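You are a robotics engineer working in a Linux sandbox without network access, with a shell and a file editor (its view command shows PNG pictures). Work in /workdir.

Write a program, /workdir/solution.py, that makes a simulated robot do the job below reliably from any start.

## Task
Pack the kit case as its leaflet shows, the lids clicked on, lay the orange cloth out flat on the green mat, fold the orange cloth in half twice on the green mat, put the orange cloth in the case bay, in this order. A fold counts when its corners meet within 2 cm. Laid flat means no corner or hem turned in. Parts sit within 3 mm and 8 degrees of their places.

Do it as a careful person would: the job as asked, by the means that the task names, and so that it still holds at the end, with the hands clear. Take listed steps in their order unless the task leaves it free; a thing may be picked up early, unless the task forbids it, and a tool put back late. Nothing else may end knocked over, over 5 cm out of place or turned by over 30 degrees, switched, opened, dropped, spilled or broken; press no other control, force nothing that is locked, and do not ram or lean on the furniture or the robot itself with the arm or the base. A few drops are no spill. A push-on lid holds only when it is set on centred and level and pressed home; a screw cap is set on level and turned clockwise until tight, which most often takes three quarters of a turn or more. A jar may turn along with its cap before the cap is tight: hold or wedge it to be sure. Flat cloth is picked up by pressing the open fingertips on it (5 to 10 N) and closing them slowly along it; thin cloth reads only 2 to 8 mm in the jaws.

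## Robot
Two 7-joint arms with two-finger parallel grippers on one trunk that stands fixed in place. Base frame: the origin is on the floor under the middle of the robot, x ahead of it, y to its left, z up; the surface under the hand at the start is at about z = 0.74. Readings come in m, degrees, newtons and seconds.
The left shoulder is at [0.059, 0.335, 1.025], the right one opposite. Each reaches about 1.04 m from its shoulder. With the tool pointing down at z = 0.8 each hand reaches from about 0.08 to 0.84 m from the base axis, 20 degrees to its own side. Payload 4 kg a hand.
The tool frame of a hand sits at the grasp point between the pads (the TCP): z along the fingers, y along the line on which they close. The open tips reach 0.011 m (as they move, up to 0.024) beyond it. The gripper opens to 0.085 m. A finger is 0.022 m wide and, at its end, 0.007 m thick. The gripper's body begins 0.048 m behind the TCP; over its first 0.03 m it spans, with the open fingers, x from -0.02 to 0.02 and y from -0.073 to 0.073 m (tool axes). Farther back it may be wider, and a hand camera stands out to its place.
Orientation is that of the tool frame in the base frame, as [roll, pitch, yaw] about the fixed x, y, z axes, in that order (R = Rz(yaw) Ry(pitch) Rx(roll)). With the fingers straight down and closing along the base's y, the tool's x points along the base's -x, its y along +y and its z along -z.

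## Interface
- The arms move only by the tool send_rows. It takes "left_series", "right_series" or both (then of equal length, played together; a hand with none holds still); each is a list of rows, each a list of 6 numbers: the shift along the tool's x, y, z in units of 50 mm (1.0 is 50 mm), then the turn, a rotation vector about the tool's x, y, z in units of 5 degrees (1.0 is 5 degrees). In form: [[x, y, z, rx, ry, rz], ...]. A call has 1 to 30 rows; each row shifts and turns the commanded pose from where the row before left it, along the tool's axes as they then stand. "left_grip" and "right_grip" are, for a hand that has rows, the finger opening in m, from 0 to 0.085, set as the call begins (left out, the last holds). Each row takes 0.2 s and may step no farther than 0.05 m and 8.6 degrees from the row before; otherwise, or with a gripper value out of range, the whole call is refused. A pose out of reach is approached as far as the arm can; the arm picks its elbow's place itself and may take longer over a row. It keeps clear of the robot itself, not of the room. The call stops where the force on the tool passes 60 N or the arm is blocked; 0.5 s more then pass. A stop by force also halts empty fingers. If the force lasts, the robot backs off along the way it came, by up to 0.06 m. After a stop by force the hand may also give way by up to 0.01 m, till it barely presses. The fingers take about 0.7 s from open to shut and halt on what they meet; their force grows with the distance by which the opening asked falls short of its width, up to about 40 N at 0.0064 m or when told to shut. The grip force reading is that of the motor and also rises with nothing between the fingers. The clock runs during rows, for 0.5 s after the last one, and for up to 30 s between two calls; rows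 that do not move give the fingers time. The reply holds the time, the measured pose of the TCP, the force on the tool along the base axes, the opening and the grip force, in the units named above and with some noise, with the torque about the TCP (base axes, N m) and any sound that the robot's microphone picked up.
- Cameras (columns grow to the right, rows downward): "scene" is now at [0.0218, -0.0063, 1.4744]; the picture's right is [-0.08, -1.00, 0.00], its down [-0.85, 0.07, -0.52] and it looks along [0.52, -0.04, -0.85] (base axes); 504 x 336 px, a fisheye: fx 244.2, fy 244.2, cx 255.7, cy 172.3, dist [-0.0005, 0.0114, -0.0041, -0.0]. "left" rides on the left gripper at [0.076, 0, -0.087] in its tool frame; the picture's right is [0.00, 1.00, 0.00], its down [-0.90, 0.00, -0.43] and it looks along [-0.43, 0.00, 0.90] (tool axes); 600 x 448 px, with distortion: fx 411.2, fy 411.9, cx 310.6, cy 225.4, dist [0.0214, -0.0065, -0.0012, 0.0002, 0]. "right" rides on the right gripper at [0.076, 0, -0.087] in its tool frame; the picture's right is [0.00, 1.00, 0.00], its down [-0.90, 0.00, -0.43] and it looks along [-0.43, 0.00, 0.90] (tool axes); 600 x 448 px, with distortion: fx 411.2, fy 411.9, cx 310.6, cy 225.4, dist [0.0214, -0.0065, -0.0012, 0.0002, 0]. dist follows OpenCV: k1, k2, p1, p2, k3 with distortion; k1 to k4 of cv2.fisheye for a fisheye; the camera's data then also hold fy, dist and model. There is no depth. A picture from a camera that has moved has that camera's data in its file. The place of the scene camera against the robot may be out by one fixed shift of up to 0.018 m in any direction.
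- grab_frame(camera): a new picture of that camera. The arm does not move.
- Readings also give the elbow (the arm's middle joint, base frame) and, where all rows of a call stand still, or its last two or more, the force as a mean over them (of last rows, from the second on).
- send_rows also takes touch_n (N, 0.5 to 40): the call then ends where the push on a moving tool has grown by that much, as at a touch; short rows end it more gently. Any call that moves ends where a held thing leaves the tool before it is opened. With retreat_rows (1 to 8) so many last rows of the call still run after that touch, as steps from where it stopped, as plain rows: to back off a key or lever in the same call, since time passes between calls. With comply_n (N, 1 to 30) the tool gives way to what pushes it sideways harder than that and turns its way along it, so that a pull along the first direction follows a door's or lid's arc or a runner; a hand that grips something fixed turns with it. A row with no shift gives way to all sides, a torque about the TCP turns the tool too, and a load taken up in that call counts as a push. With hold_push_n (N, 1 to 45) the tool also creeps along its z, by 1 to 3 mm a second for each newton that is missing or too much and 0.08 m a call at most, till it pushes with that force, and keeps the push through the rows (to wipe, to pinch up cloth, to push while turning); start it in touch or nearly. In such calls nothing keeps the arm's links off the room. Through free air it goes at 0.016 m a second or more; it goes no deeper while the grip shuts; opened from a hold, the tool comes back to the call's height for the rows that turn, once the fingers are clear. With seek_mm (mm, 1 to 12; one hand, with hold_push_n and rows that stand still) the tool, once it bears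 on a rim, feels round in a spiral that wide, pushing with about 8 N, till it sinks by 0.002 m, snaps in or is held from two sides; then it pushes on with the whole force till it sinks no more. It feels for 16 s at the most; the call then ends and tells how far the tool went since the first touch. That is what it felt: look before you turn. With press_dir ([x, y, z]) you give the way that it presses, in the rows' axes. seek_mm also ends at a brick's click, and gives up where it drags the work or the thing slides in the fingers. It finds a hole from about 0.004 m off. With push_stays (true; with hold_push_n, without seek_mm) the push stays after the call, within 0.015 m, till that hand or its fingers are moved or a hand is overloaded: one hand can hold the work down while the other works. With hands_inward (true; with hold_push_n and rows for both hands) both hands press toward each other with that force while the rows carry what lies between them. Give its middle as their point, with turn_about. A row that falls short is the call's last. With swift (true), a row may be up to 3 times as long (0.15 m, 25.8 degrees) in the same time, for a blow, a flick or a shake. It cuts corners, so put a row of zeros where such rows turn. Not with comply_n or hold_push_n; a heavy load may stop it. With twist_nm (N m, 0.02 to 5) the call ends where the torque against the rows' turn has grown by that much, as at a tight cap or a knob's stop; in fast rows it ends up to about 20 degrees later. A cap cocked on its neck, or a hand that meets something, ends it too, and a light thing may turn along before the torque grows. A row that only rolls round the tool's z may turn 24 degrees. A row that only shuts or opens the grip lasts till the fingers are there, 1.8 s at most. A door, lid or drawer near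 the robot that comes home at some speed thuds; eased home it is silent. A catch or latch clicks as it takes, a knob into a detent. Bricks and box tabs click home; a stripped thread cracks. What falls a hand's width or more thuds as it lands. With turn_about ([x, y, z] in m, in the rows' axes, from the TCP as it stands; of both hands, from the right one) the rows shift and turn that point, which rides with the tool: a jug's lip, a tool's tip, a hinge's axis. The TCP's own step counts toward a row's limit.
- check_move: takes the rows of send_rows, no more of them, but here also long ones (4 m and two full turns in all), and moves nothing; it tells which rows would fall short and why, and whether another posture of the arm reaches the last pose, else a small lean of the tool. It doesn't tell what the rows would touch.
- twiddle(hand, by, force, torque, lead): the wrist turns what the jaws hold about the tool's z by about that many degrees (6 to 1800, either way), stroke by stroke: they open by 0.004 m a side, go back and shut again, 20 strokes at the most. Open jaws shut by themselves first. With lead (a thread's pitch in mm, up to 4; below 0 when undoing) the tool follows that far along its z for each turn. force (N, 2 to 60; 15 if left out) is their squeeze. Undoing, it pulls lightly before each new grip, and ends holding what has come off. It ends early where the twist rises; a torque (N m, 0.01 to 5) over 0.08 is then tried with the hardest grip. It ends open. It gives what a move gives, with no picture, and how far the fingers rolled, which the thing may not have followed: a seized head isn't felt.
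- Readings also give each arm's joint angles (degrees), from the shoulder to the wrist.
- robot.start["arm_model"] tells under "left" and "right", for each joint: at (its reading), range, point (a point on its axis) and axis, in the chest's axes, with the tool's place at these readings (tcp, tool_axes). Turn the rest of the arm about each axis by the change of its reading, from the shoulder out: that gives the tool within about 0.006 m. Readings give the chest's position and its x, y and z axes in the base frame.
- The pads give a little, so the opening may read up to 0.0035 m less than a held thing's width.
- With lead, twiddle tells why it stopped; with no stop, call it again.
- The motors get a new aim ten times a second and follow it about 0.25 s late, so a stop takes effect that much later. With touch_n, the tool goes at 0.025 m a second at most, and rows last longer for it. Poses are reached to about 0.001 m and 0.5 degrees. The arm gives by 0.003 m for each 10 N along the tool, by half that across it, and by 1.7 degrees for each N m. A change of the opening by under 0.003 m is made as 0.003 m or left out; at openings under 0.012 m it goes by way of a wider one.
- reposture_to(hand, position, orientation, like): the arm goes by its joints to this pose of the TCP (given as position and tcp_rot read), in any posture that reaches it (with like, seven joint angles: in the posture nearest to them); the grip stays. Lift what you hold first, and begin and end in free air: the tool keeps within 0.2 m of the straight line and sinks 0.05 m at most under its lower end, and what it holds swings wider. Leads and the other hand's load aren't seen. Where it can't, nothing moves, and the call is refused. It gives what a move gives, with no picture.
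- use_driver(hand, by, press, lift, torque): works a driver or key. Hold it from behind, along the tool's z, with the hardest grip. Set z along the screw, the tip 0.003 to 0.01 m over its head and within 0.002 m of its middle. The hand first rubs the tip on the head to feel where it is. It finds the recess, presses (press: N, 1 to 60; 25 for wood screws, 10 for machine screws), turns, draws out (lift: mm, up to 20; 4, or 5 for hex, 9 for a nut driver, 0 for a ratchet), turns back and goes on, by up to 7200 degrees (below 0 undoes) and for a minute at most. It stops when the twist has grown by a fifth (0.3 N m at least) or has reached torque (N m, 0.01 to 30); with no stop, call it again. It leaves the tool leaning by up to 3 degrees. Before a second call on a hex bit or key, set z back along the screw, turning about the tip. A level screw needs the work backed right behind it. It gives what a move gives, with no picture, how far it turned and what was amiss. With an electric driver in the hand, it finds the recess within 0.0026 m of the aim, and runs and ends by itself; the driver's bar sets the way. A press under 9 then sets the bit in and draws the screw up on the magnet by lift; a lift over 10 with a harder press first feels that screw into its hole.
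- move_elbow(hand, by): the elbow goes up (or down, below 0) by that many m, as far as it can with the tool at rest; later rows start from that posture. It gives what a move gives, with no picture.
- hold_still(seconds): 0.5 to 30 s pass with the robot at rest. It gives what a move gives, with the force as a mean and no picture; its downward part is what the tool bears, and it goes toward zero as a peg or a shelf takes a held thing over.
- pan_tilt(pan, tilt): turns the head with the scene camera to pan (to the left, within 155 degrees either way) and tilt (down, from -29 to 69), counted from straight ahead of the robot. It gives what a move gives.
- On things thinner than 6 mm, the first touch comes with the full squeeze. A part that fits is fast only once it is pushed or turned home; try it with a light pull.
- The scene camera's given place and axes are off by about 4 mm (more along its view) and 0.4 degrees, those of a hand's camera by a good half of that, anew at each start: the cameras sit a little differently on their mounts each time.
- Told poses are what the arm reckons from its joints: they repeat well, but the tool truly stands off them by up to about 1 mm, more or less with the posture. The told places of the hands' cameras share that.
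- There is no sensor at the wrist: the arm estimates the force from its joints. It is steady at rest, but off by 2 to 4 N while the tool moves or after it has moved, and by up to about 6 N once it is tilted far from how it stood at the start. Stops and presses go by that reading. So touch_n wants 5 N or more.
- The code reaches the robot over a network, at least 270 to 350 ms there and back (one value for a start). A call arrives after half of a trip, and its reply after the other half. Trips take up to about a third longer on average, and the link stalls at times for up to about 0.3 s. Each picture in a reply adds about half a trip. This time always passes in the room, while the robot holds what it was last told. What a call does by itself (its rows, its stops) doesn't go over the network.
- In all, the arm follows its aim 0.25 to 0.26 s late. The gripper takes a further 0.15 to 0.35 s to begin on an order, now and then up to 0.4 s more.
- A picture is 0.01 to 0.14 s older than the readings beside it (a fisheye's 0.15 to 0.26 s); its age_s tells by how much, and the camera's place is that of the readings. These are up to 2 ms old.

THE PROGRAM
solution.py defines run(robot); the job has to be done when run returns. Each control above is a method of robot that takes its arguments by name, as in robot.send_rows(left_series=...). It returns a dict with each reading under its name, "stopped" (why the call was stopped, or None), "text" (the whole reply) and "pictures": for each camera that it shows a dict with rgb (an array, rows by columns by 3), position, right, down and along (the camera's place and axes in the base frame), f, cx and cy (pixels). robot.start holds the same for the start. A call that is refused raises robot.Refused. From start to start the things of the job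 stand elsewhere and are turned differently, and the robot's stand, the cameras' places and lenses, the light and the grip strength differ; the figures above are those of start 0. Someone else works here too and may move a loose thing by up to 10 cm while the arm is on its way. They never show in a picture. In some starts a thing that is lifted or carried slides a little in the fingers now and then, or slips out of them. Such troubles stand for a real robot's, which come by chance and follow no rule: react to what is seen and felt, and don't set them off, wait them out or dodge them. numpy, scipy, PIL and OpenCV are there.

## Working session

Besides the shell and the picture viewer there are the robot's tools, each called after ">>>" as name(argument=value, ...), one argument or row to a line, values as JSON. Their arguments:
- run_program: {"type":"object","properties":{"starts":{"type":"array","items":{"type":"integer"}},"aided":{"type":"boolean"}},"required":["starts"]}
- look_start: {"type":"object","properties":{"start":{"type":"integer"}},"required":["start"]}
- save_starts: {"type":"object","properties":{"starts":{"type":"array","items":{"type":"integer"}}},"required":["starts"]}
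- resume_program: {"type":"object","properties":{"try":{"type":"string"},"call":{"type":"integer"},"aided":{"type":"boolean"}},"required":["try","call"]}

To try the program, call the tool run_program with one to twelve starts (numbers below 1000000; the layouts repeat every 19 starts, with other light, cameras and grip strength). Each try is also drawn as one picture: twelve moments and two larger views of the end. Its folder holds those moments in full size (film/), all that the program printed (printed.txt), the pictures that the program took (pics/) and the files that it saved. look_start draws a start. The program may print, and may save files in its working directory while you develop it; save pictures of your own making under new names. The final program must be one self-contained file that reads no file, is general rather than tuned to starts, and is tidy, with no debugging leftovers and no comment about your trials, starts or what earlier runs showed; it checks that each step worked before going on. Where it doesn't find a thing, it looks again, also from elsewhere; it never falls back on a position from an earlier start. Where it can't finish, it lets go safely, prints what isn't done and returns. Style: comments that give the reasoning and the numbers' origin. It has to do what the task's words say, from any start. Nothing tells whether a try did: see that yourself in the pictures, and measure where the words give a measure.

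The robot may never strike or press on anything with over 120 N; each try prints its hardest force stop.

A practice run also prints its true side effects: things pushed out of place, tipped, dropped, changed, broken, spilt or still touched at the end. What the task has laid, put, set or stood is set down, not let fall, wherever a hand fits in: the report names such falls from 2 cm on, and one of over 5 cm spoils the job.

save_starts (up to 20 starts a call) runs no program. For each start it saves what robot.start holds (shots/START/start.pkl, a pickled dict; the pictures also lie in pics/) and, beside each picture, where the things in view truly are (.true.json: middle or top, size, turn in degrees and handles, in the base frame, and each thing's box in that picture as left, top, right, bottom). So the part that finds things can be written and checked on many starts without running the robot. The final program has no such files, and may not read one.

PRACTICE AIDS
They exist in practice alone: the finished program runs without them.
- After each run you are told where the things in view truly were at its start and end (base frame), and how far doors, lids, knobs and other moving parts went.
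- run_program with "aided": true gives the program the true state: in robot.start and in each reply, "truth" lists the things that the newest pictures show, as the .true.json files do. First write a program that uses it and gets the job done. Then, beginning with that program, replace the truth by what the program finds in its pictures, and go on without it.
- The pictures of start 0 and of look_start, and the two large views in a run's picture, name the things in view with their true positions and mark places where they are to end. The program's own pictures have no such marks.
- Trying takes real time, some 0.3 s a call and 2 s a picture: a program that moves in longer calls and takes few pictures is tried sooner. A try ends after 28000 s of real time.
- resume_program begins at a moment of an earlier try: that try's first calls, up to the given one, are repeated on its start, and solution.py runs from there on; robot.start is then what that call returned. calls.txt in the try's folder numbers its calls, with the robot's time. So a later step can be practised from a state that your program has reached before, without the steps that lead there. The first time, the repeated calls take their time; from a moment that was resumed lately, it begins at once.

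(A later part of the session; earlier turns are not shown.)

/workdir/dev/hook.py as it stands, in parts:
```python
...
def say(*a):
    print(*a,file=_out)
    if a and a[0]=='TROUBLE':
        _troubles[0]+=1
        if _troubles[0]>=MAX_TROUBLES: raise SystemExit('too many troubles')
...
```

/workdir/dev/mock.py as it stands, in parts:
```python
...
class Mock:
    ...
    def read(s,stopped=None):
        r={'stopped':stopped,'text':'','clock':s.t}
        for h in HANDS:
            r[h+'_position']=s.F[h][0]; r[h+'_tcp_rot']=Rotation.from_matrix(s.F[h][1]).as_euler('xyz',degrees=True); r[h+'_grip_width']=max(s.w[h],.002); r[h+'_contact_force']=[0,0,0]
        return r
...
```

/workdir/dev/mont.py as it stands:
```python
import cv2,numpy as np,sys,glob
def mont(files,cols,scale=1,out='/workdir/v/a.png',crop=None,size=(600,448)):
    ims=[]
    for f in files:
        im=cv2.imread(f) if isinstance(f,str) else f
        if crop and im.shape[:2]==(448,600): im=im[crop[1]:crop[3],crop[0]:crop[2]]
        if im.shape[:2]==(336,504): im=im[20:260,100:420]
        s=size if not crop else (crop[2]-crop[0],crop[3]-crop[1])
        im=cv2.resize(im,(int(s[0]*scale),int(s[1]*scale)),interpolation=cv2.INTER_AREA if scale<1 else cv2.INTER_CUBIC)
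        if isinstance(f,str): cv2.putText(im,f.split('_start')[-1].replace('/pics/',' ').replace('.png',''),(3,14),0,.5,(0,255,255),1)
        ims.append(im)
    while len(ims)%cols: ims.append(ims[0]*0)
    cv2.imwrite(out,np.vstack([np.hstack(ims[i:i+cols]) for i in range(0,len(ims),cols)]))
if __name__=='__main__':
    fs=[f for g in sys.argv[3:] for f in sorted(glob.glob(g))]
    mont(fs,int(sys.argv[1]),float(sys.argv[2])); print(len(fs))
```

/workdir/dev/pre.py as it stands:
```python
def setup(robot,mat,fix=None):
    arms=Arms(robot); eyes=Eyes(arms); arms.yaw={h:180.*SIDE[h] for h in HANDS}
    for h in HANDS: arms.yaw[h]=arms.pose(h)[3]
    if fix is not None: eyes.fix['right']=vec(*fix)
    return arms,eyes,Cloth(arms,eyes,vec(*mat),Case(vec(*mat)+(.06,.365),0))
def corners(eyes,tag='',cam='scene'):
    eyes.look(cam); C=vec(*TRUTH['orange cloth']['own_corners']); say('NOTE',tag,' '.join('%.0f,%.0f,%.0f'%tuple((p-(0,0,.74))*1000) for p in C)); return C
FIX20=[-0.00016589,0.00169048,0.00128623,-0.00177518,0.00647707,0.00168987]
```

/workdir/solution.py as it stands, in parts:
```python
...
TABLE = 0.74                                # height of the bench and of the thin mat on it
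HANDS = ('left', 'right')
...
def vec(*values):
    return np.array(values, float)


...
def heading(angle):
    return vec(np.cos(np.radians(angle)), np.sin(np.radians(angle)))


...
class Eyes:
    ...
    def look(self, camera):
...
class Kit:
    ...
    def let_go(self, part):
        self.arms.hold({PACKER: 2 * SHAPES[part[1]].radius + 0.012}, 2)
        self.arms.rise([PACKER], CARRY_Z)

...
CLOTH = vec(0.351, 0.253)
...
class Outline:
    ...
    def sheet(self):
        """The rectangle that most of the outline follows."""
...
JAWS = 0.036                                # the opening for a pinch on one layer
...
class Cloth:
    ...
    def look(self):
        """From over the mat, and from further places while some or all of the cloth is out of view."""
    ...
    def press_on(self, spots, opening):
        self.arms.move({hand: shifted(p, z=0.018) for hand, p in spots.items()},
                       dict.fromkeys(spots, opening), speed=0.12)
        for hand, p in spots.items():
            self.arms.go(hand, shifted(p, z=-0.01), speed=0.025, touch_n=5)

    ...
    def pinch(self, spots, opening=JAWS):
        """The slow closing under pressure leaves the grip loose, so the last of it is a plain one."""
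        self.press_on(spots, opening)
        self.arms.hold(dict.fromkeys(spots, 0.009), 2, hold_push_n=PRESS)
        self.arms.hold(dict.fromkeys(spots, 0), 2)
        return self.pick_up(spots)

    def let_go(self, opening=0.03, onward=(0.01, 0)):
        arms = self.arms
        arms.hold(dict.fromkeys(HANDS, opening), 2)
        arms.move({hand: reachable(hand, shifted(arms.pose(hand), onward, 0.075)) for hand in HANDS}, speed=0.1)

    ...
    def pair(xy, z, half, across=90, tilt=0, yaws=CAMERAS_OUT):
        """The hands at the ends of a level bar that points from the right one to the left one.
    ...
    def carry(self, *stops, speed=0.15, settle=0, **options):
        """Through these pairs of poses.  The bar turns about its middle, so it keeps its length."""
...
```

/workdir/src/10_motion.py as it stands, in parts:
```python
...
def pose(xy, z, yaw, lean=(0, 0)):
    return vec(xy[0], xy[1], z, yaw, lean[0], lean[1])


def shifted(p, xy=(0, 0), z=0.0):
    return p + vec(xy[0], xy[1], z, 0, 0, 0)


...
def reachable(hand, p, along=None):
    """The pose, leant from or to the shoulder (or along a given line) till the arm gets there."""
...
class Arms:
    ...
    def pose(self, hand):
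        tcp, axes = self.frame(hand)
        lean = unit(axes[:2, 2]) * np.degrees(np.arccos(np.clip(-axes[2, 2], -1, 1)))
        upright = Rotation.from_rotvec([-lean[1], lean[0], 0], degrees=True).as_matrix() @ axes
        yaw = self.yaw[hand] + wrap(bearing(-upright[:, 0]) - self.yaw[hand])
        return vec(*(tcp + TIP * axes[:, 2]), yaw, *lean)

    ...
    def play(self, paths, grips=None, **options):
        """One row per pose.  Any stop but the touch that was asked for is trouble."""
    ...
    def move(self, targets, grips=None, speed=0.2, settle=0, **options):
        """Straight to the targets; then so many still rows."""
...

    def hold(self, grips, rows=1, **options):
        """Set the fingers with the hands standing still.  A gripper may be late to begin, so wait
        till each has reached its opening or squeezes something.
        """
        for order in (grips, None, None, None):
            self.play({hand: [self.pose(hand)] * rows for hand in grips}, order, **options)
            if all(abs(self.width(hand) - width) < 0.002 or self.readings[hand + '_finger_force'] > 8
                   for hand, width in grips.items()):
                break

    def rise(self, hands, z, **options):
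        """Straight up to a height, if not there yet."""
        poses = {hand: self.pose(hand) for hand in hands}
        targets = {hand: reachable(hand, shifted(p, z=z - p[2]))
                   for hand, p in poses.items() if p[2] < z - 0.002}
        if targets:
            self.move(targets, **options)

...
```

View /workdir/v/c49.png

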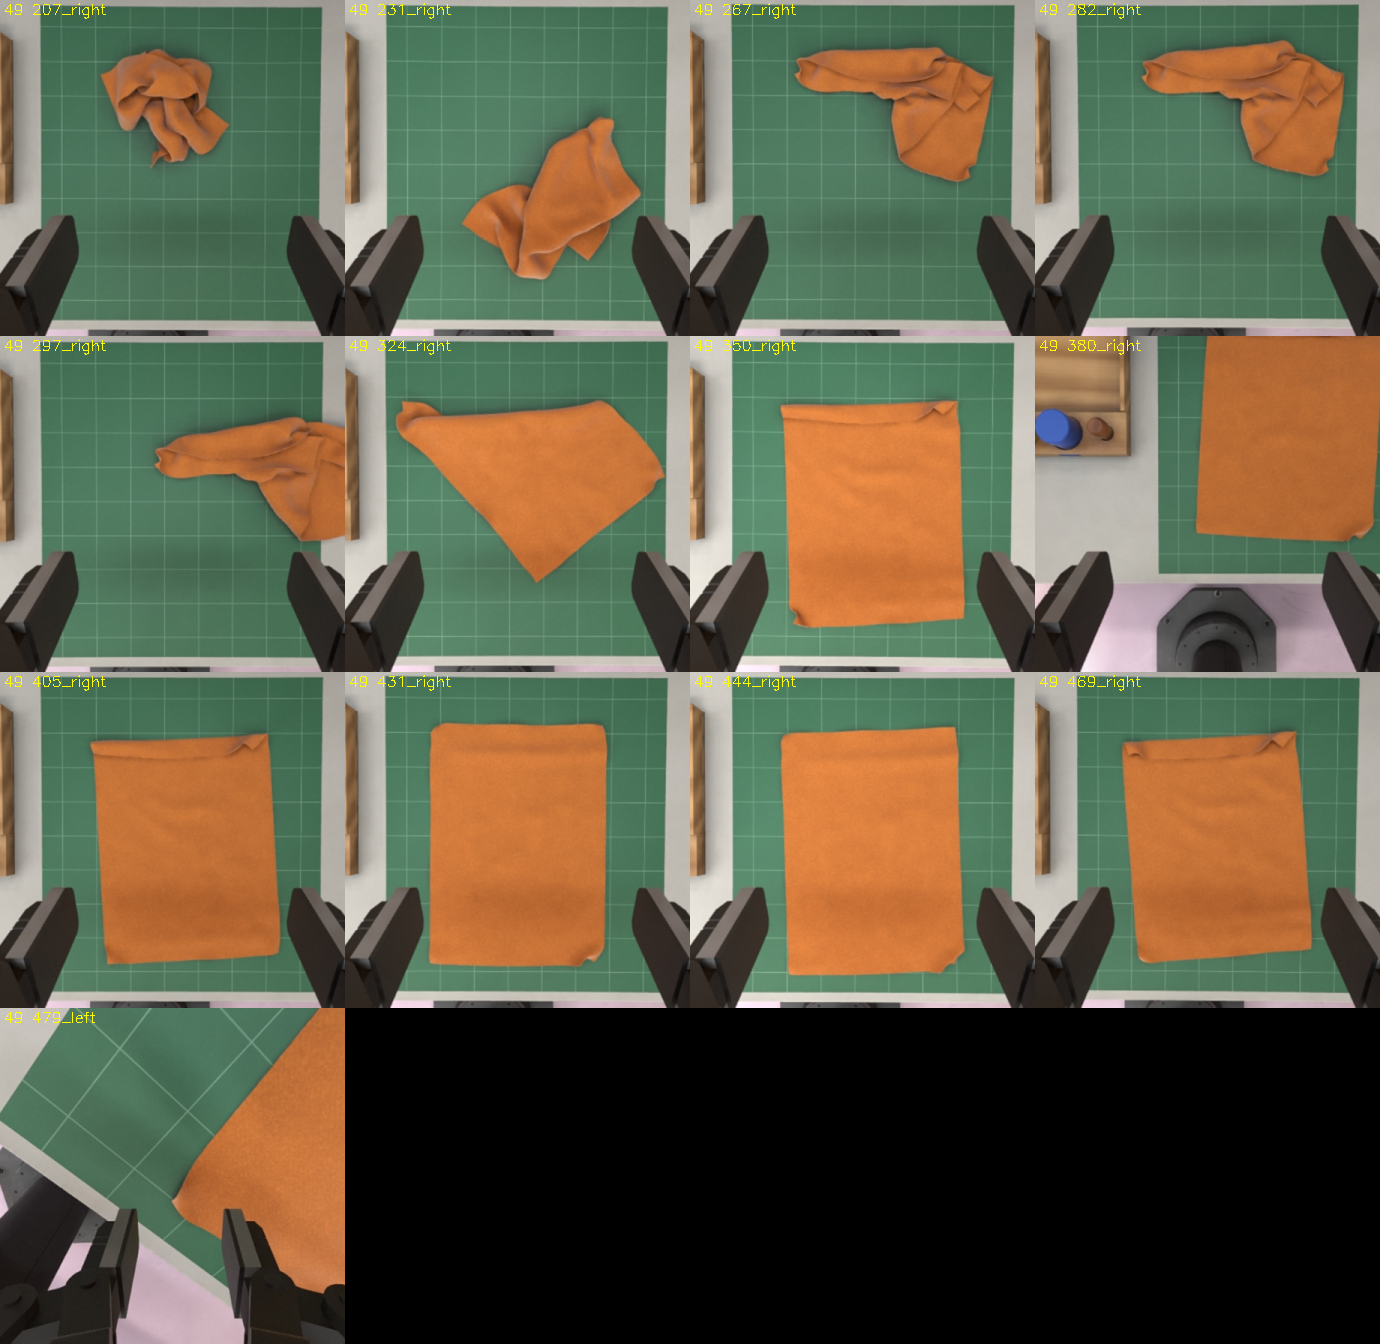

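View /workdir/v/c46.png

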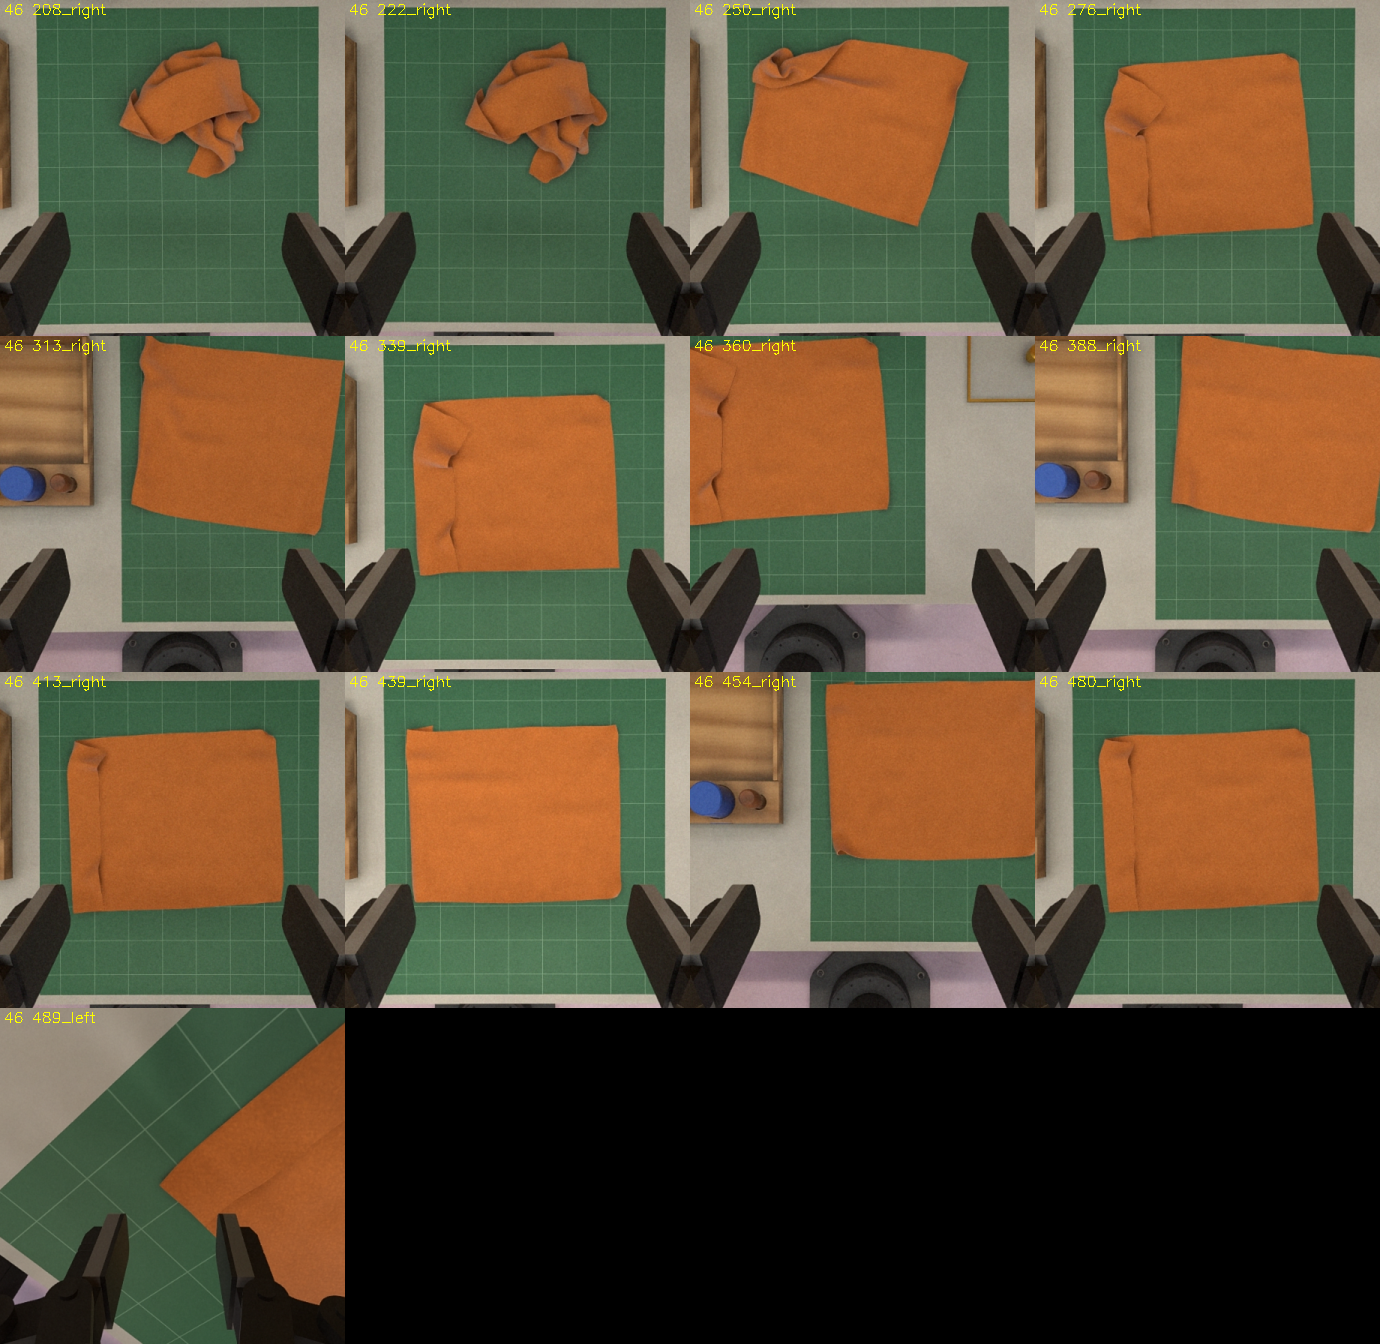

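View /workdir/v/c39.png

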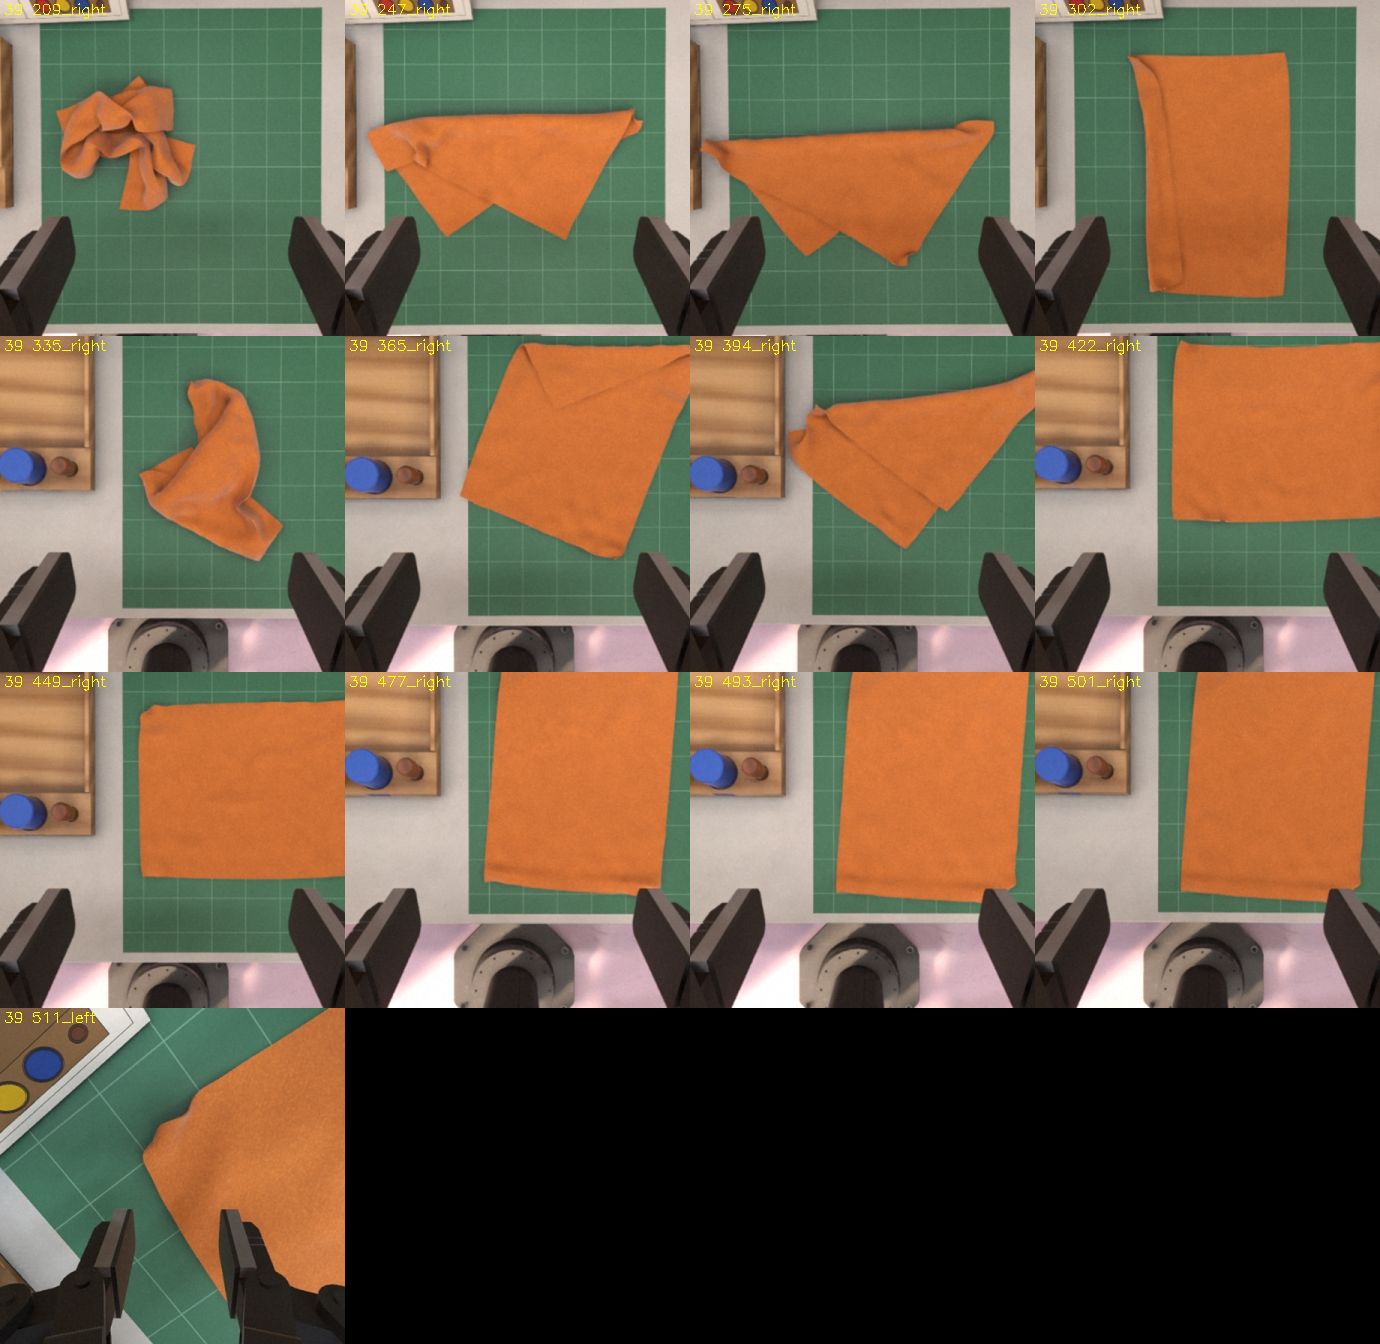

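View /workdir/v/c48.png

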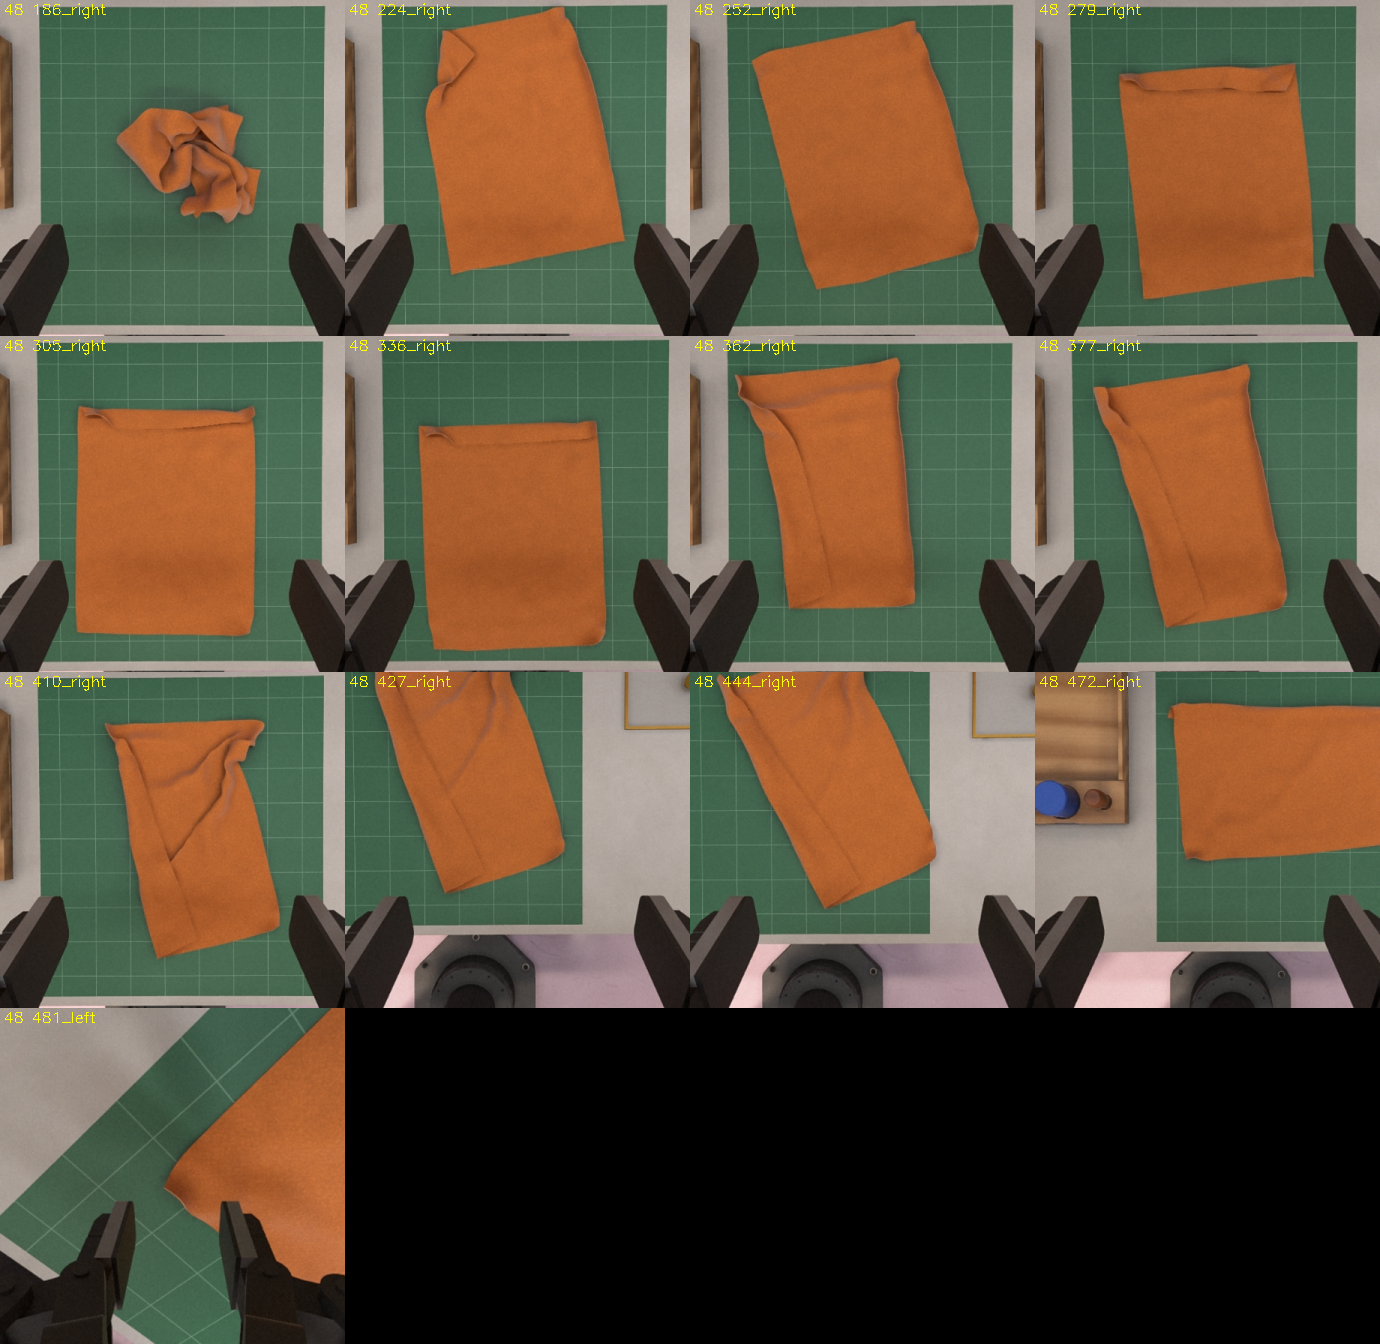

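```bash
cd /workdir
cat dev/pre.py dev/y6.py; grep -n "" runs/033_start46/log.txt | sed -n '/PACKED/,$p' | grep -B6 -m1 "TROUBLE" | cut -c1-260; tail -8 runs/033_start45/log.txt | cut -c1-330
```

```text
def setup(robot,mat,fix=None):
    arms=Arms(robot); eyes=Eyes(arms); arms.yaw={h:180.*SIDE[h] for h in HANDS}
    for h in HANDS: arms.yaw[h]=arms.pose(h)[3]
    if fix is not None: eyes.fix['right']=vec(*fix)
    return arms,eyes,Cloth(arms,eyes,vec(*mat),Case(vec(*mat)+(.06,.365),0))
def corners(eyes,tag='',cam='scene'):
    eyes.look(cam); C=vec(*TRUTH['orange cloth']['own_corners']); say('NOTE',tag,' '.join('%.0f,%.0f,%.0f'%tuple((p-(0,0,.74))*1000) for p in C)); return C
FIX20=[-0.00016589,0.00169048,0.00128623,-0.00177518,0.00647707,0.00168987]
def run(robot):
    arms,eyes,c=setup(robot,(.635,-.165),FIX20)
    C=corners(eyes,'start'); mid=C[:,:2].mean(0)
    def press(h,k,d,side,force,rows):
        xy=C[k,:2]; inward=bearing(np.sign(mid-xy)); p=reachable(h,pose(xy+d*heading(inward)+side*heading(inward+90),TABLE+.03,CAMERAS_OUT[h]+inward))
        arms.go(h,p,0.0); arms.go(h,shifted(p,z=-.024),speed=.1); arms.play({h:[arms.pose(h)]*rows},hold_push_n=force); arms.go(h,shifted(p,z=.02),speed=.1)
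        return corners(eyes,f'c{k} d{d} s{side} f{force} r{rows}',h)
    arms.go('right',pose(C[1,:2],.85,-225),0.0)
    for a in((.006,0,25,10),(.025,0,25,10),(.016,.012,25,10),(.016,-.012,25,10),(.012,0,40,20)): C=press('right',1,*a)
    for a in((.030,0,40,6),(.018,0,40,6),(.006,0,40,6)): C=press('right',2,*a)
    sheet=c.look().sheet(); c.fold_once(sheet)
    try:
        c.fold_again(c.folded(vec(CLOTH[1], CLOTH[0] / 2))); c.stow(c.folded(CLOTH / 2))
    except Trouble as t: say('END TROUBLE',t); return
    arms.park(['right']); eyes.overhead('left',c.case.xy,WIDE); say('BAY')
249:177 r 0.6799 -0.1371 0.7580 -158 -0 -0 F -0.6 0.9 0.3 w 0.0356 0.1 q 13 61 -8 55 8 64 0 t 341.5 528  
250:178 r 0.6801 -0.1368 0.7406 -158 0 -0 F 0.2 0.5 1.1 w 0.0356 0.1 q 13 62 -8 55 8 62 0 t 343.6 535 {'touch_n': 5} ["stopped in row 6 (right hand): the force on the tool changed by as much as was asked; the commanded pose now lies on the row's line, as far a
251:179 r 0.6819 -0.1371 0.7414 -158 0 -0 F 0.7 -0.8 9.4 w 0.0032 0.4 q 13 62 -8 55 8 62 0 t 347.1 551 {'hold_push_n': 7} 
252:180 r 0.6810 -0.1350 0.7417 -158 0 0 F -0.3 1.4 7.0 w 0.0085 0.0 q 13 62 -8 55 8 62 0 t 348.3 555 {'hold_push_n': 7} 
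253:181 r 0.6815 -0.1370 0.7412 -158 0 0 F 0.3 0.7 5.7 w 0.0 3.3 q 13 62 -8 55 8 61 0 t 354.3 578  
254:182 r 0.6801 -0.1369 0.7528 -158 -0 0 F 0.5 -0.1 0.2 w 0.0 3.8 q 13 61 -8 55 8 63 0 t 355.6 583  ['stopped in row 2 (right hand): the held thing left the tool; the commanded pose is now the measured one']
255:TROUBLE stopped in row 2 (right hand): the held thing left the tool; the commanded pose is now the measured one
249 r 0.4742 -0.1639 0.7999 -180 0 -0 F -0.3 0.3 0.7 w 0.036 0.0 q 16 35 -7 104 6 41 -27 t 532.4 1148  
250 l 0.6941 -0.1611 0.7579 181 22 0 F -3.2 1.9 -1.2 w 0.0364 0.0 q 37 76 -31 30 51 65 -60 t 533.6 1150  
250 r 0.4729 -0.1643 0.7584 -179 0 0 F 0.0 0.2 1.6 w 0.036 0.1 q 16 39 -7 106 7 34 -27 t 533.6 1150  
251 l 0.6944 -0.1621 0.7444 181 22 0 F -1.5 1.0 -0.1 w 0.0364 0.3 q 37 77 -31 29 50 65 -59 t 535.5 1153 {'touch_n': 5} ["stopped in row 5 (left hand): the force on the tool changed by as much as was asked; the commanded pose now lies on the row's line, as far along as the tool got"]
252 r 0.4730 -0.1647 0.7408 -179 0 0 F -0.6 -0.2 3.3 w 0.036 0.1 q 19 41 -3 106 4 31 -24 t 537.4 1158 {'touch_n': 5} ['right hand out of reach, approached as far as the arm can: row 5 (row 5: the arm would meet the other arm; short by 0.005 m and 0.0 degrees)']
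END a hand fell short of its pose
253 l 0.6762 -0.1750 0.7446 177 21 -0 F -2.9 0.8 -1.8 w 0.0364 0.1 q 35 79 -49 30 68 69 -60 t 543.0 1170  ['left hand out of reach, approached as far as the arm can: row 2 (row 2: the arm would meet the other arm; short by 0.013 m and 0.0 degrees)', 'the right wrist leant on something, up to 16 N', 'stopped in row 3 (right hand)
253 r 0.4711 -0.1662 0.7739 -179 0 0 F -0.6 0.1 0.6 w 0.036 0.0 q 18 37 -4 106 3 36 -24 t 543.0 1170  
```

```bash
cd /workdir; for s in 39 40 42 44 45 46 47 48 49; do sed -n '/PACKED/,$p' runs/033_start$s/log.txt | awk -v s=$s '/hold_push_n.: 7/{for(i=1;i<=NF;i++) if($i=="w") w=w" "$(i+1)} /^GRIP/{printf "%s ->%s | ", w, $2; w=""} END{print ""}' | sed 's/0\.00//g; s/\[//g; s/\]//g'; done
python - <<'EOF'
p='/workdir/src/10_motion.py'; s=open(p).read()
old=s[s.index("    def hold(self"):s.index("    def rise(self")]
new='''    def hold(self, grips, rows=1, **options):
        """Set the fingers with the hands standing still.  A gripper may be late to begin, so wait
        till each has come to its opening or squeezes something.
        """
        ways = {hand: np.sign(width - self.width(hand)) for hand, width in grips.items()}
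        for order in (grips, None, None, None):
            self.play({hand: [self.pose(hand)] * rows for hand in grips}, order, **options)
            if all((width - self.width(hand)) * ways[hand] < 0.002 or self.readings[hand + '_finger_force'] > 8
                   for hand, width in grips.items()):
                break

'''
open(p,'w').write(s.replace(old,new))
EOF
cat > dev/y7.py <<'EOF'
def sheet_log(c,tag):
    o=c.look(); s=o.sheet(); say('SHEET',tag,round(o.area/CLOTH.prod(),3),s.xy.round(4),round(s.yaw,1),s.size.round(4),round(s.flaw,4)); return s
def take_near(c,s,depth):
    arms=c.arms; across=90+s.yaw; way=heading(s.yaw); half=CLOTH[1]/2-.016; xy=s.xy-way*(s.size[0]/2-depth)
    arms.move({h:reachable(h,p) for h,p in c.pair(xy,.9,half+.035,across).items()},dict.fromkeys(HANDS,JAWS),speed=.24)
    spots={h:reachable(h,p,along=heading(across)) for h,p in c.pair(xy,TABLE,half,across).items()}
    arms.move({h:shifted(p,z=.06) for h,p in spots.items()})
    c.pinch(spots); return half
def run(robot):
    arms,eyes,c=setup(robot,(.635,-.165),FIX20); e=c.edge; y=c.mat[1]
    s=sheet_log(c,'start'); depth=.045; half=take_near(c,s,depth); hang=CLOTH[0]-depth; top=TABLE+hang+.01
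    at=lambda x,z:c.pair(vec(e+x,y),z,half)
    c.carry(at(.25,top-.05),at(.36,top+.02),settle=5); corners(eyes,'hanging')
    c.carry(*[at(-.015+.375*k,.755+(top-.755)*k**1.15) for k in np.linspace(1,0,9)[1:]],speed=.1); corners(eyes,'landed')
    c.let_go(.03,(0,0)); corners(eyes,'released')
    spots={h:reachable(h,p) for h,p in c.pair(vec(e-.015+hang-.045,y),TABLE,half-.01).items()}
    arms.move({h:shifted(p,z=.06) for h,p in spots.items()}); c.press_on(spots,0.0)
    arms.play({h:[arms.pose(h)]*2+[shifted(arms.pose(h),(k*.01,0)) for k in range(1,11)] for h in HANDS},hold_push_n=8); arms.rise(HANDS,.8,speed=.1)
    s=sheet_log(c,'A')
    depth=.035; half=take_near(c,s,depth); hang=CLOTH[0]-depth; top=TABLE+hang+.01
    c.carry(at(.3,top-.05),at(.42,top+.02),settle=5)
    c.carry(*[at(.05+.37*k,.775+(top-.775)*k**1.15) for k in np.linspace(1,0,9)[1:]],speed=.1)
    c.carry(at(.055,.762),at(.075,.746),speed=.05,settle=1); corners(eyes,'landed')
    arms.play({h:[arms.pose(h)]*3 for h in HANDS},hold_push_n=7); arms.hold(dict.fromkeys(HANDS,.034),3,hold_push_n=7); corners(eyes,'unpinched')
    arms.play({h:[shifted(arms.pose(h),(-k*.005,0)) for k in range(1,6)] for h in HANDS},hold_push_n=7); arms.rise(HANDS,.8,speed=.1)
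    s=sheet_log(c,'B')
EOF
cat src/[0-4]*.py dev/hook.py dev/pre.py dev/y7.py > solution.py
```

```text
 9 ->19 |  83 ->0.0 |  83 ->19 |  9 ->19 |  8 ->19 |  93 ->19 |  9 ->19 |  83 ->0.0 |  93 ->13 |  9 ->26 |  61 61 61 61 ->26 |  93 ->29 |  93 ->26 |  93 ->16 |  9 ->19 |  93 ->19 |  83 ->26 |  8 ->19 |  9 ->19 |  93 ->29 |  83 ->19 |  67 67 67 67 ->19 | 
 9 ->2 |  86 ->16 |  94 ->27 |  62 62 62 62 ->23 |  0.0113 0.0113 0.0113 0.0113 ->66 |  9 ->12 |  82 ->16 |  94 ->0.0 |  0.0105 ->31 |  0.0101 ->27 |  94 ->27 |  0.0101 ->27 |  0.0113 0.0113 0.0113 0.0113 ->27 |  94 ->23 |  94 ->23 |  9 ->2 |  82 ->27 |  9 ->23 |  94 ->23 | 
 92 ->27 |  85 ->0.0 |  85 ->13 |  55 55 53 55 ->25 |  0.01 ->32 |  88 ->2 | 
 92 ->19 |  89 ->24 |  89 ->19 |  89 ->19 |  89 ->24 |  89 ->24 |  43 89 ->19 |  89 ->19 |  92 ->19 |  92 ->24 |  84 ->16 |  81 ->24 |  89 ->16 |  92 ->19 |  89 ->0.0 |  81 ->11 |  92 ->0.0 |  89 ->19 |  84 ->0.0 |  0.0108 ->24 | 
 83 ->22 |  86 ->0.0 |  76 ->22 |  94 ->29 |  86 ->22 |  83 ->22 | 
 32 85 92 ->2 |  76 ->29 |  85 ->2 |  88 ->23 |  85 ->2 |  85 ->0.0 |  88 ->23 |  85 ->23 |  85 ->2 |  85 ->2 |  92 92 ->2 |  88 ->23 |  92 ->23 |  95 ->2 |  85 ->2 |  88 ->29 |  85 ->2 |  88 ->23 |  85 ->2 |  92 ->2 |  23 ->23 | 
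 88 ->0.0 |  92 ->32 |  88 ->0.0 |  88 ->2 |  92 ->0.0 |  92 ->15 |  8 ->12 |  83 ->2 |  92 ->2 |  83 ->2 |  92 ->24 |  92 ->0.0 |  6 6 6 6 ->15 |  8 ->2 |  83 ->2 |  92 ->2 |  83 77 ->24, |  92 88 ->36, |  0.0399 0.0405 ->41, | 
 88 ->21 |  92 ->0.0 |  8 ->23 |  88 ->23 |  84 ->0.0 |  76 ->0.0 |  84 ->21 |  84 ->21 |  92 ->21 |  88 ->21 |  88 ->23 |  67 67 67 67 ->0.0 |  8 ->0.0 |  84 ->23 |  88 ->23 |  88 ->23 |  8 ->27 |  57 53 53 53 ->21 |  97 ->23 |  84 ->21 |  88 ->23 |  0.0101 ->27 |  88 ->23 |  84 ->21 | 
 91 ->19 |  87 ->15 |  87 ->0.0 |  84 ->15 |  95 ->23 |  91 ->3 |  91 ->23 |  91 ->27 |  91 ->23 |  87 ->23 |  84 ->19 |  84 ->19 |  68 68 68 68 ->15 |  8 ->23 |  87 ->19 |  8 ->19 |  87 ->19 |  84 ->23 |  72 ->19 |  87 ->23 |  8 ->19 | 
```

>>> resume_program(
  try="031_start20",
  call=342,
  aided=true,
)

```text
start 20: the program crashed; ended at 746 s after 23 calls; force stops 0; side effects: hk cloth is still touched; picture: runs/034_start20/film.png
truly, at the start (base frame, m): red parts pot middle [0.459, 0.237, 0.761], turned -97.0 degrees; yellow parts pot middle [0.521, 0.317, 0.761], turned -104.0 degrees; blue parts pot middle [0.539, -0.135, 0.761], turned 137.0 degrees; dark pusher middle [0.54, 0.172, 0.768], turned 139.0 degrees; red pot lid middle [0.592, 0.362, 0.748], turned -6.0 degrees; yellow pot lid middle [0.474, 0.123, 0.748], turned -111.0 degrees; blue pot lid middle [0.44, 0.338, 0.748], turned -35.0 degrees; orange cloth middle [0.678, -0.089, 0.762], its own corners [[0.574, -0.074, 0.741], [0.667, -0.186, 0.741], [0.689, -0.153, 0.741], [0.717, 0.017, 0.741]], 26% lying open; green mat top [0.635, -0.165, 0.74], turned -90.0 degrees; case bay top [0.721, 0.2, 0.746], turned -90.0 degrees; kit case middle [0.695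, 0.2, 0.755], turned -90.0 degrees; black lock pack middle [0.595, 0.47, 0.748], turned -86.0 degrees; red lock pack middle [0.705, 0.47, 0.748], turned -93.0 degrees
truly, at the end (base frame, m): orange cloth middle [0.541, -0.167, 0.74], its own corners [[0.386, -0.043, 0.712], [0.366, -0.293, 0.738], [0.718, -0.289, 0.749], [0.712, -0.042, 0.748]], 97% lying open; green mat top [0.635, -0.165, 0.74], turned -90.0 degrees; kit case middle [0.695, 0.2, 0.755], turned -90.0 degrees; clear case lid middle [0.75, -0.522, 0.751], turned -90.0 degrees; kit leaflet middle [0.935, 0.123, 0.873], turned -88.0 degrees; short divider middle [0.867, -0.522, 0.757], turned -90.0 degrees; short divider middle [0.899, -0.522, 0.757], turned -90.0 degrees; short divider middle [0.931, -0.522, 0.757], turned -90.0 degrees; long divider middle [0.963, -0.522, 0.757], turned -90.0 degrees; green sample lock middle [0.875, -0.655, 0.749], turned -98.0 degrees
truly, parts that move: brown mailer right front ear turns from 90 (shut) to 0 (open) degrees: -0 at the start, -0 to -0 on the way, -0 at the end; brown mailer right outer wall turns from 90 (shut) to 0 (open) degrees: -0 at the start, -0 to -0 on the way, -0 at the end
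Traceback (most recent call last):
  File "solution.py", line 1504, in run
    arms.play({h:[arms.pose(h)]*2+[shifted(arms.pose(h),(k*.01,0)) for k in range(1,11)] for h in HANDS},hold_push_n=8); arms.rise(HANDS,.8,speed=.1)
    ~~~~~~~~~^^^^^^^^^^^^^^^^^^^^^^^^^^^^^^^^^^^^^^^^^^^^^^^^^^^^^^^^^^^^^^^^^^^^^^^^^^^^^^^^^^^^^^^^^^^^^^^^^^^^^^^^^^
  File "solution.py", line 182, in play
    raise Trouble('a hand fell short of its pose')
<run_path>.Trouble: a hand fell short of its pose
```

```bash
cd /workdir; grep -E "NOTE|SHEET|GRIP" runs/034_start20/log.txt; tail -8 runs/034_start20/log.txt | cut -c1-420; python dev/mont.py 2 1.3 runs/034_start20/pics/*scene.png
```

```text
SHEET start 1.004 [ 0.6222 -0.1602] -1.5 [0.3513 0.2543] 0.0068
GRIP [0.0019, 0.0026]
NOTE hanging 735,-39,309 741,-290,307 766,-279,45 744,-39,56
NOTE landed 352,-35,-1 363,-290,-13 670,-288,7 665,-43,8
NOTE released 387,-36,-68 379,-286,-71 668,-289,7 665,-43,8
19 l 0.6366 -0.0645 0.7992 270 -0 0 F -0.8 0.6 0.2 w 0.0301 0.1 q 32 68 -9 30 8 81 -126 t 737.7 122  
19 r 0.6359 -0.2650 0.7987 -270 -0 0 F -0.7 0.6 1.2 w 0.0304 0.0 q 15 49 18 74 -16 58 -85 t 737.7 122  
20 l 0.6360 -0.0649 0.7580 270 0 0 F -0.6 0.7 -0.2 w 0.0 23.7 q 32 69 -8 35 8 74 -127 t 739.5 124  
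20 r 0.6359 -0.2655 0.7582 -270 -0 -0 F -0.7 0.0 0.2 w 0.0 22.7 q 15 52 17 76 -17 53 -83 t 739.5 124  
21 l 0.6363 -0.0645 0.7417 270 0 0 F -0.1 1.4 1.3 w 0.0 23.9 q 32 70 -8 36 8 73 -127 t 741.5 128 {'touch_n': 5} ["stopped in row 6 (left hand): the force on the tool changed by as much as was asked; the commanded pose now lies on the row's line, as far along as the tool got"]
22 r 0.6364 -0.2654 0.7405 -270 0 0 F 0.0 -1.3 2.1 w 0.0 22.9 q 15 54 17 76 -17 51 -83 t 743.5 134 {'touch_n': 5} ["stopped in row 6 (right hand): the force on the tool changed by as much as was asked; the commanded pose now lies on the row's line, as far along as the tool got"]
23 l 0.6838 -0.0640 0.7412 270 1 -0 F -1.2 2.1 8.4 w 0.0 24.0 q 32 85 -7 2 7 91 -122 t 745.7 142 {'hold_push_n': 8} ['left hand out of reach, approached as far as the arm can: row 7 (row 7: joint 4 at its end (1 is at the shoulder); short by 0.004 m and 0.0 degrees)']
23 r 0.6870 -0.2658 0.7400 -270 0 0 F -2.9 -0.2 7.8 w 0.0 22.2 q 13 59 17 63 -17 59 -85 t 745.7 142 {'hold_push_n': 8} 
3
```

View /workdir/v/a.png

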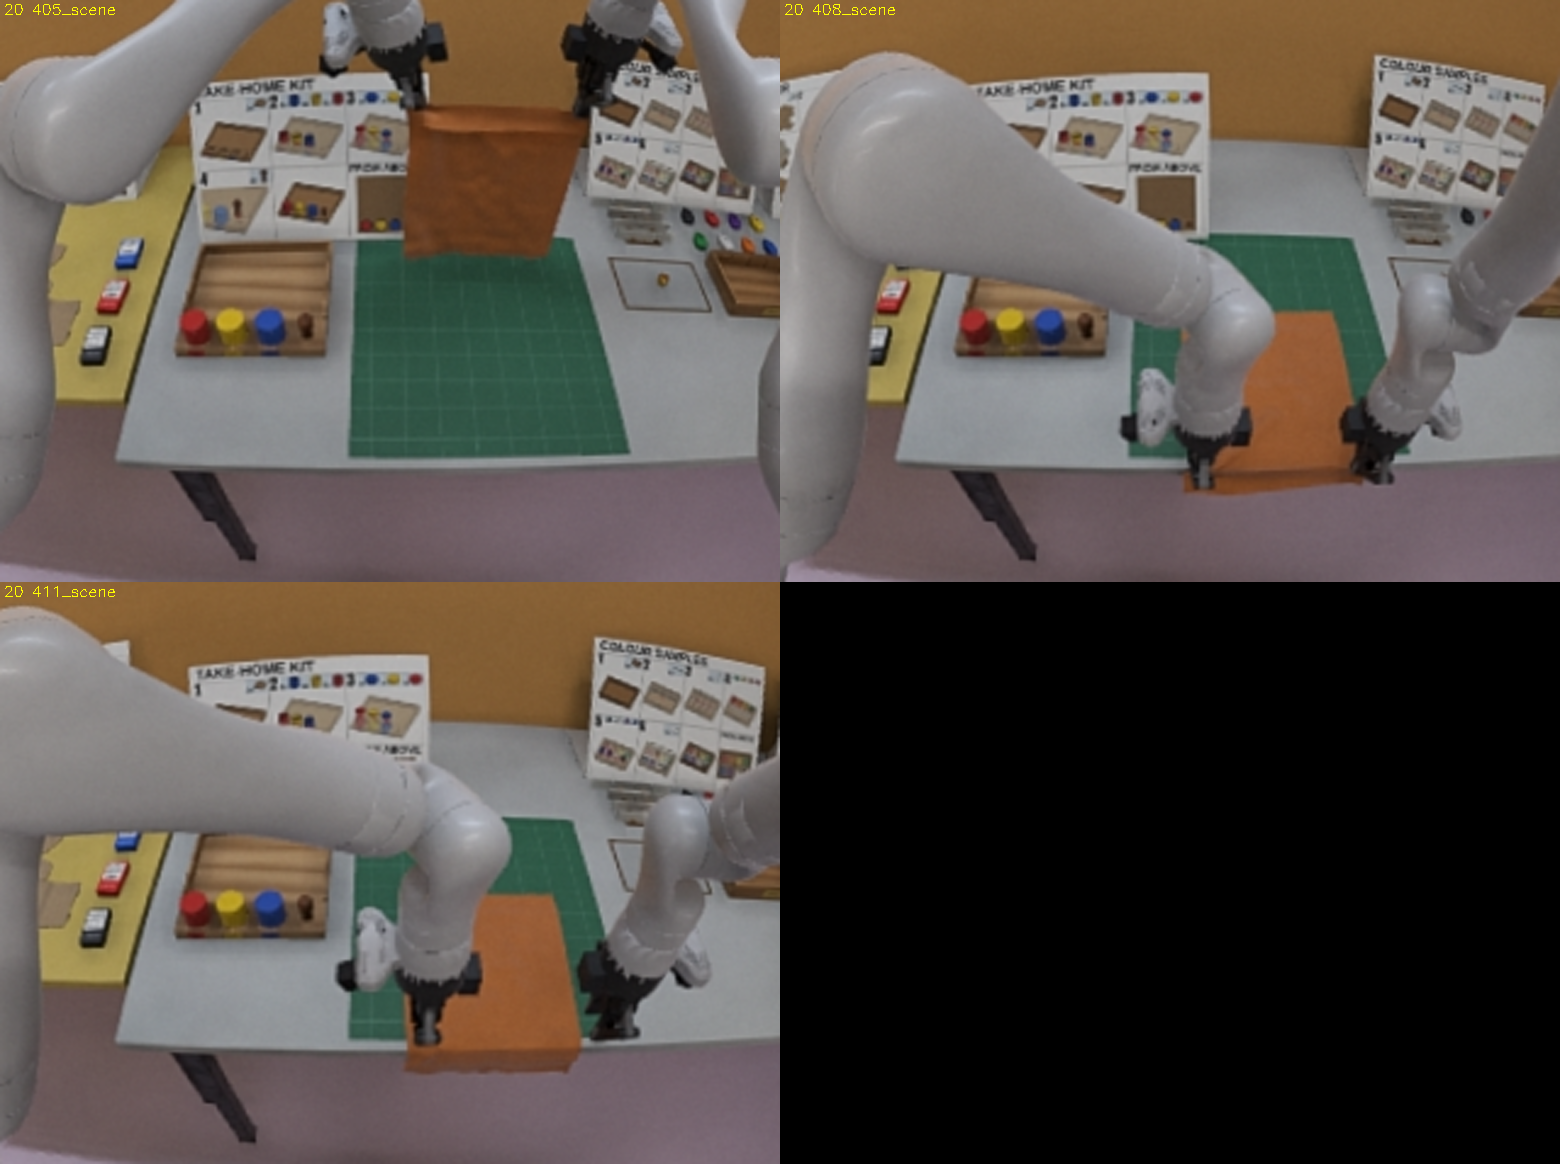

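```bash
cd /workdir; python - <<'EOF'
p='dev/y7.py'; s=open(p).read()
s=s.replace("spots={h:reachable(h,p) for h,p in c.pair(vec(e-.015+hang-.045,y),TABLE,half-.01).items()}","spots={h:shifted(reachable(h,p),(-.1,0)) for h,p in c.pair(vec(e-.015+hang-.045+.1,y),TABLE,half-.01).items()}")
s=s.replace("; corners(eyes,'hanging')","").replace("speed=.1); corners(eyes,'landed')\n    c.let_go(.03,(0,0)); corners(eyes,'released')","speed=.1)\n    c.let_go(.03,(0,0))")
open(p,'w').write(s)
EOF
cat src/[0-4]*.py dev/hook.py dev/pre.py dev/y7.py > solution.py
```

```text
(no output)
```

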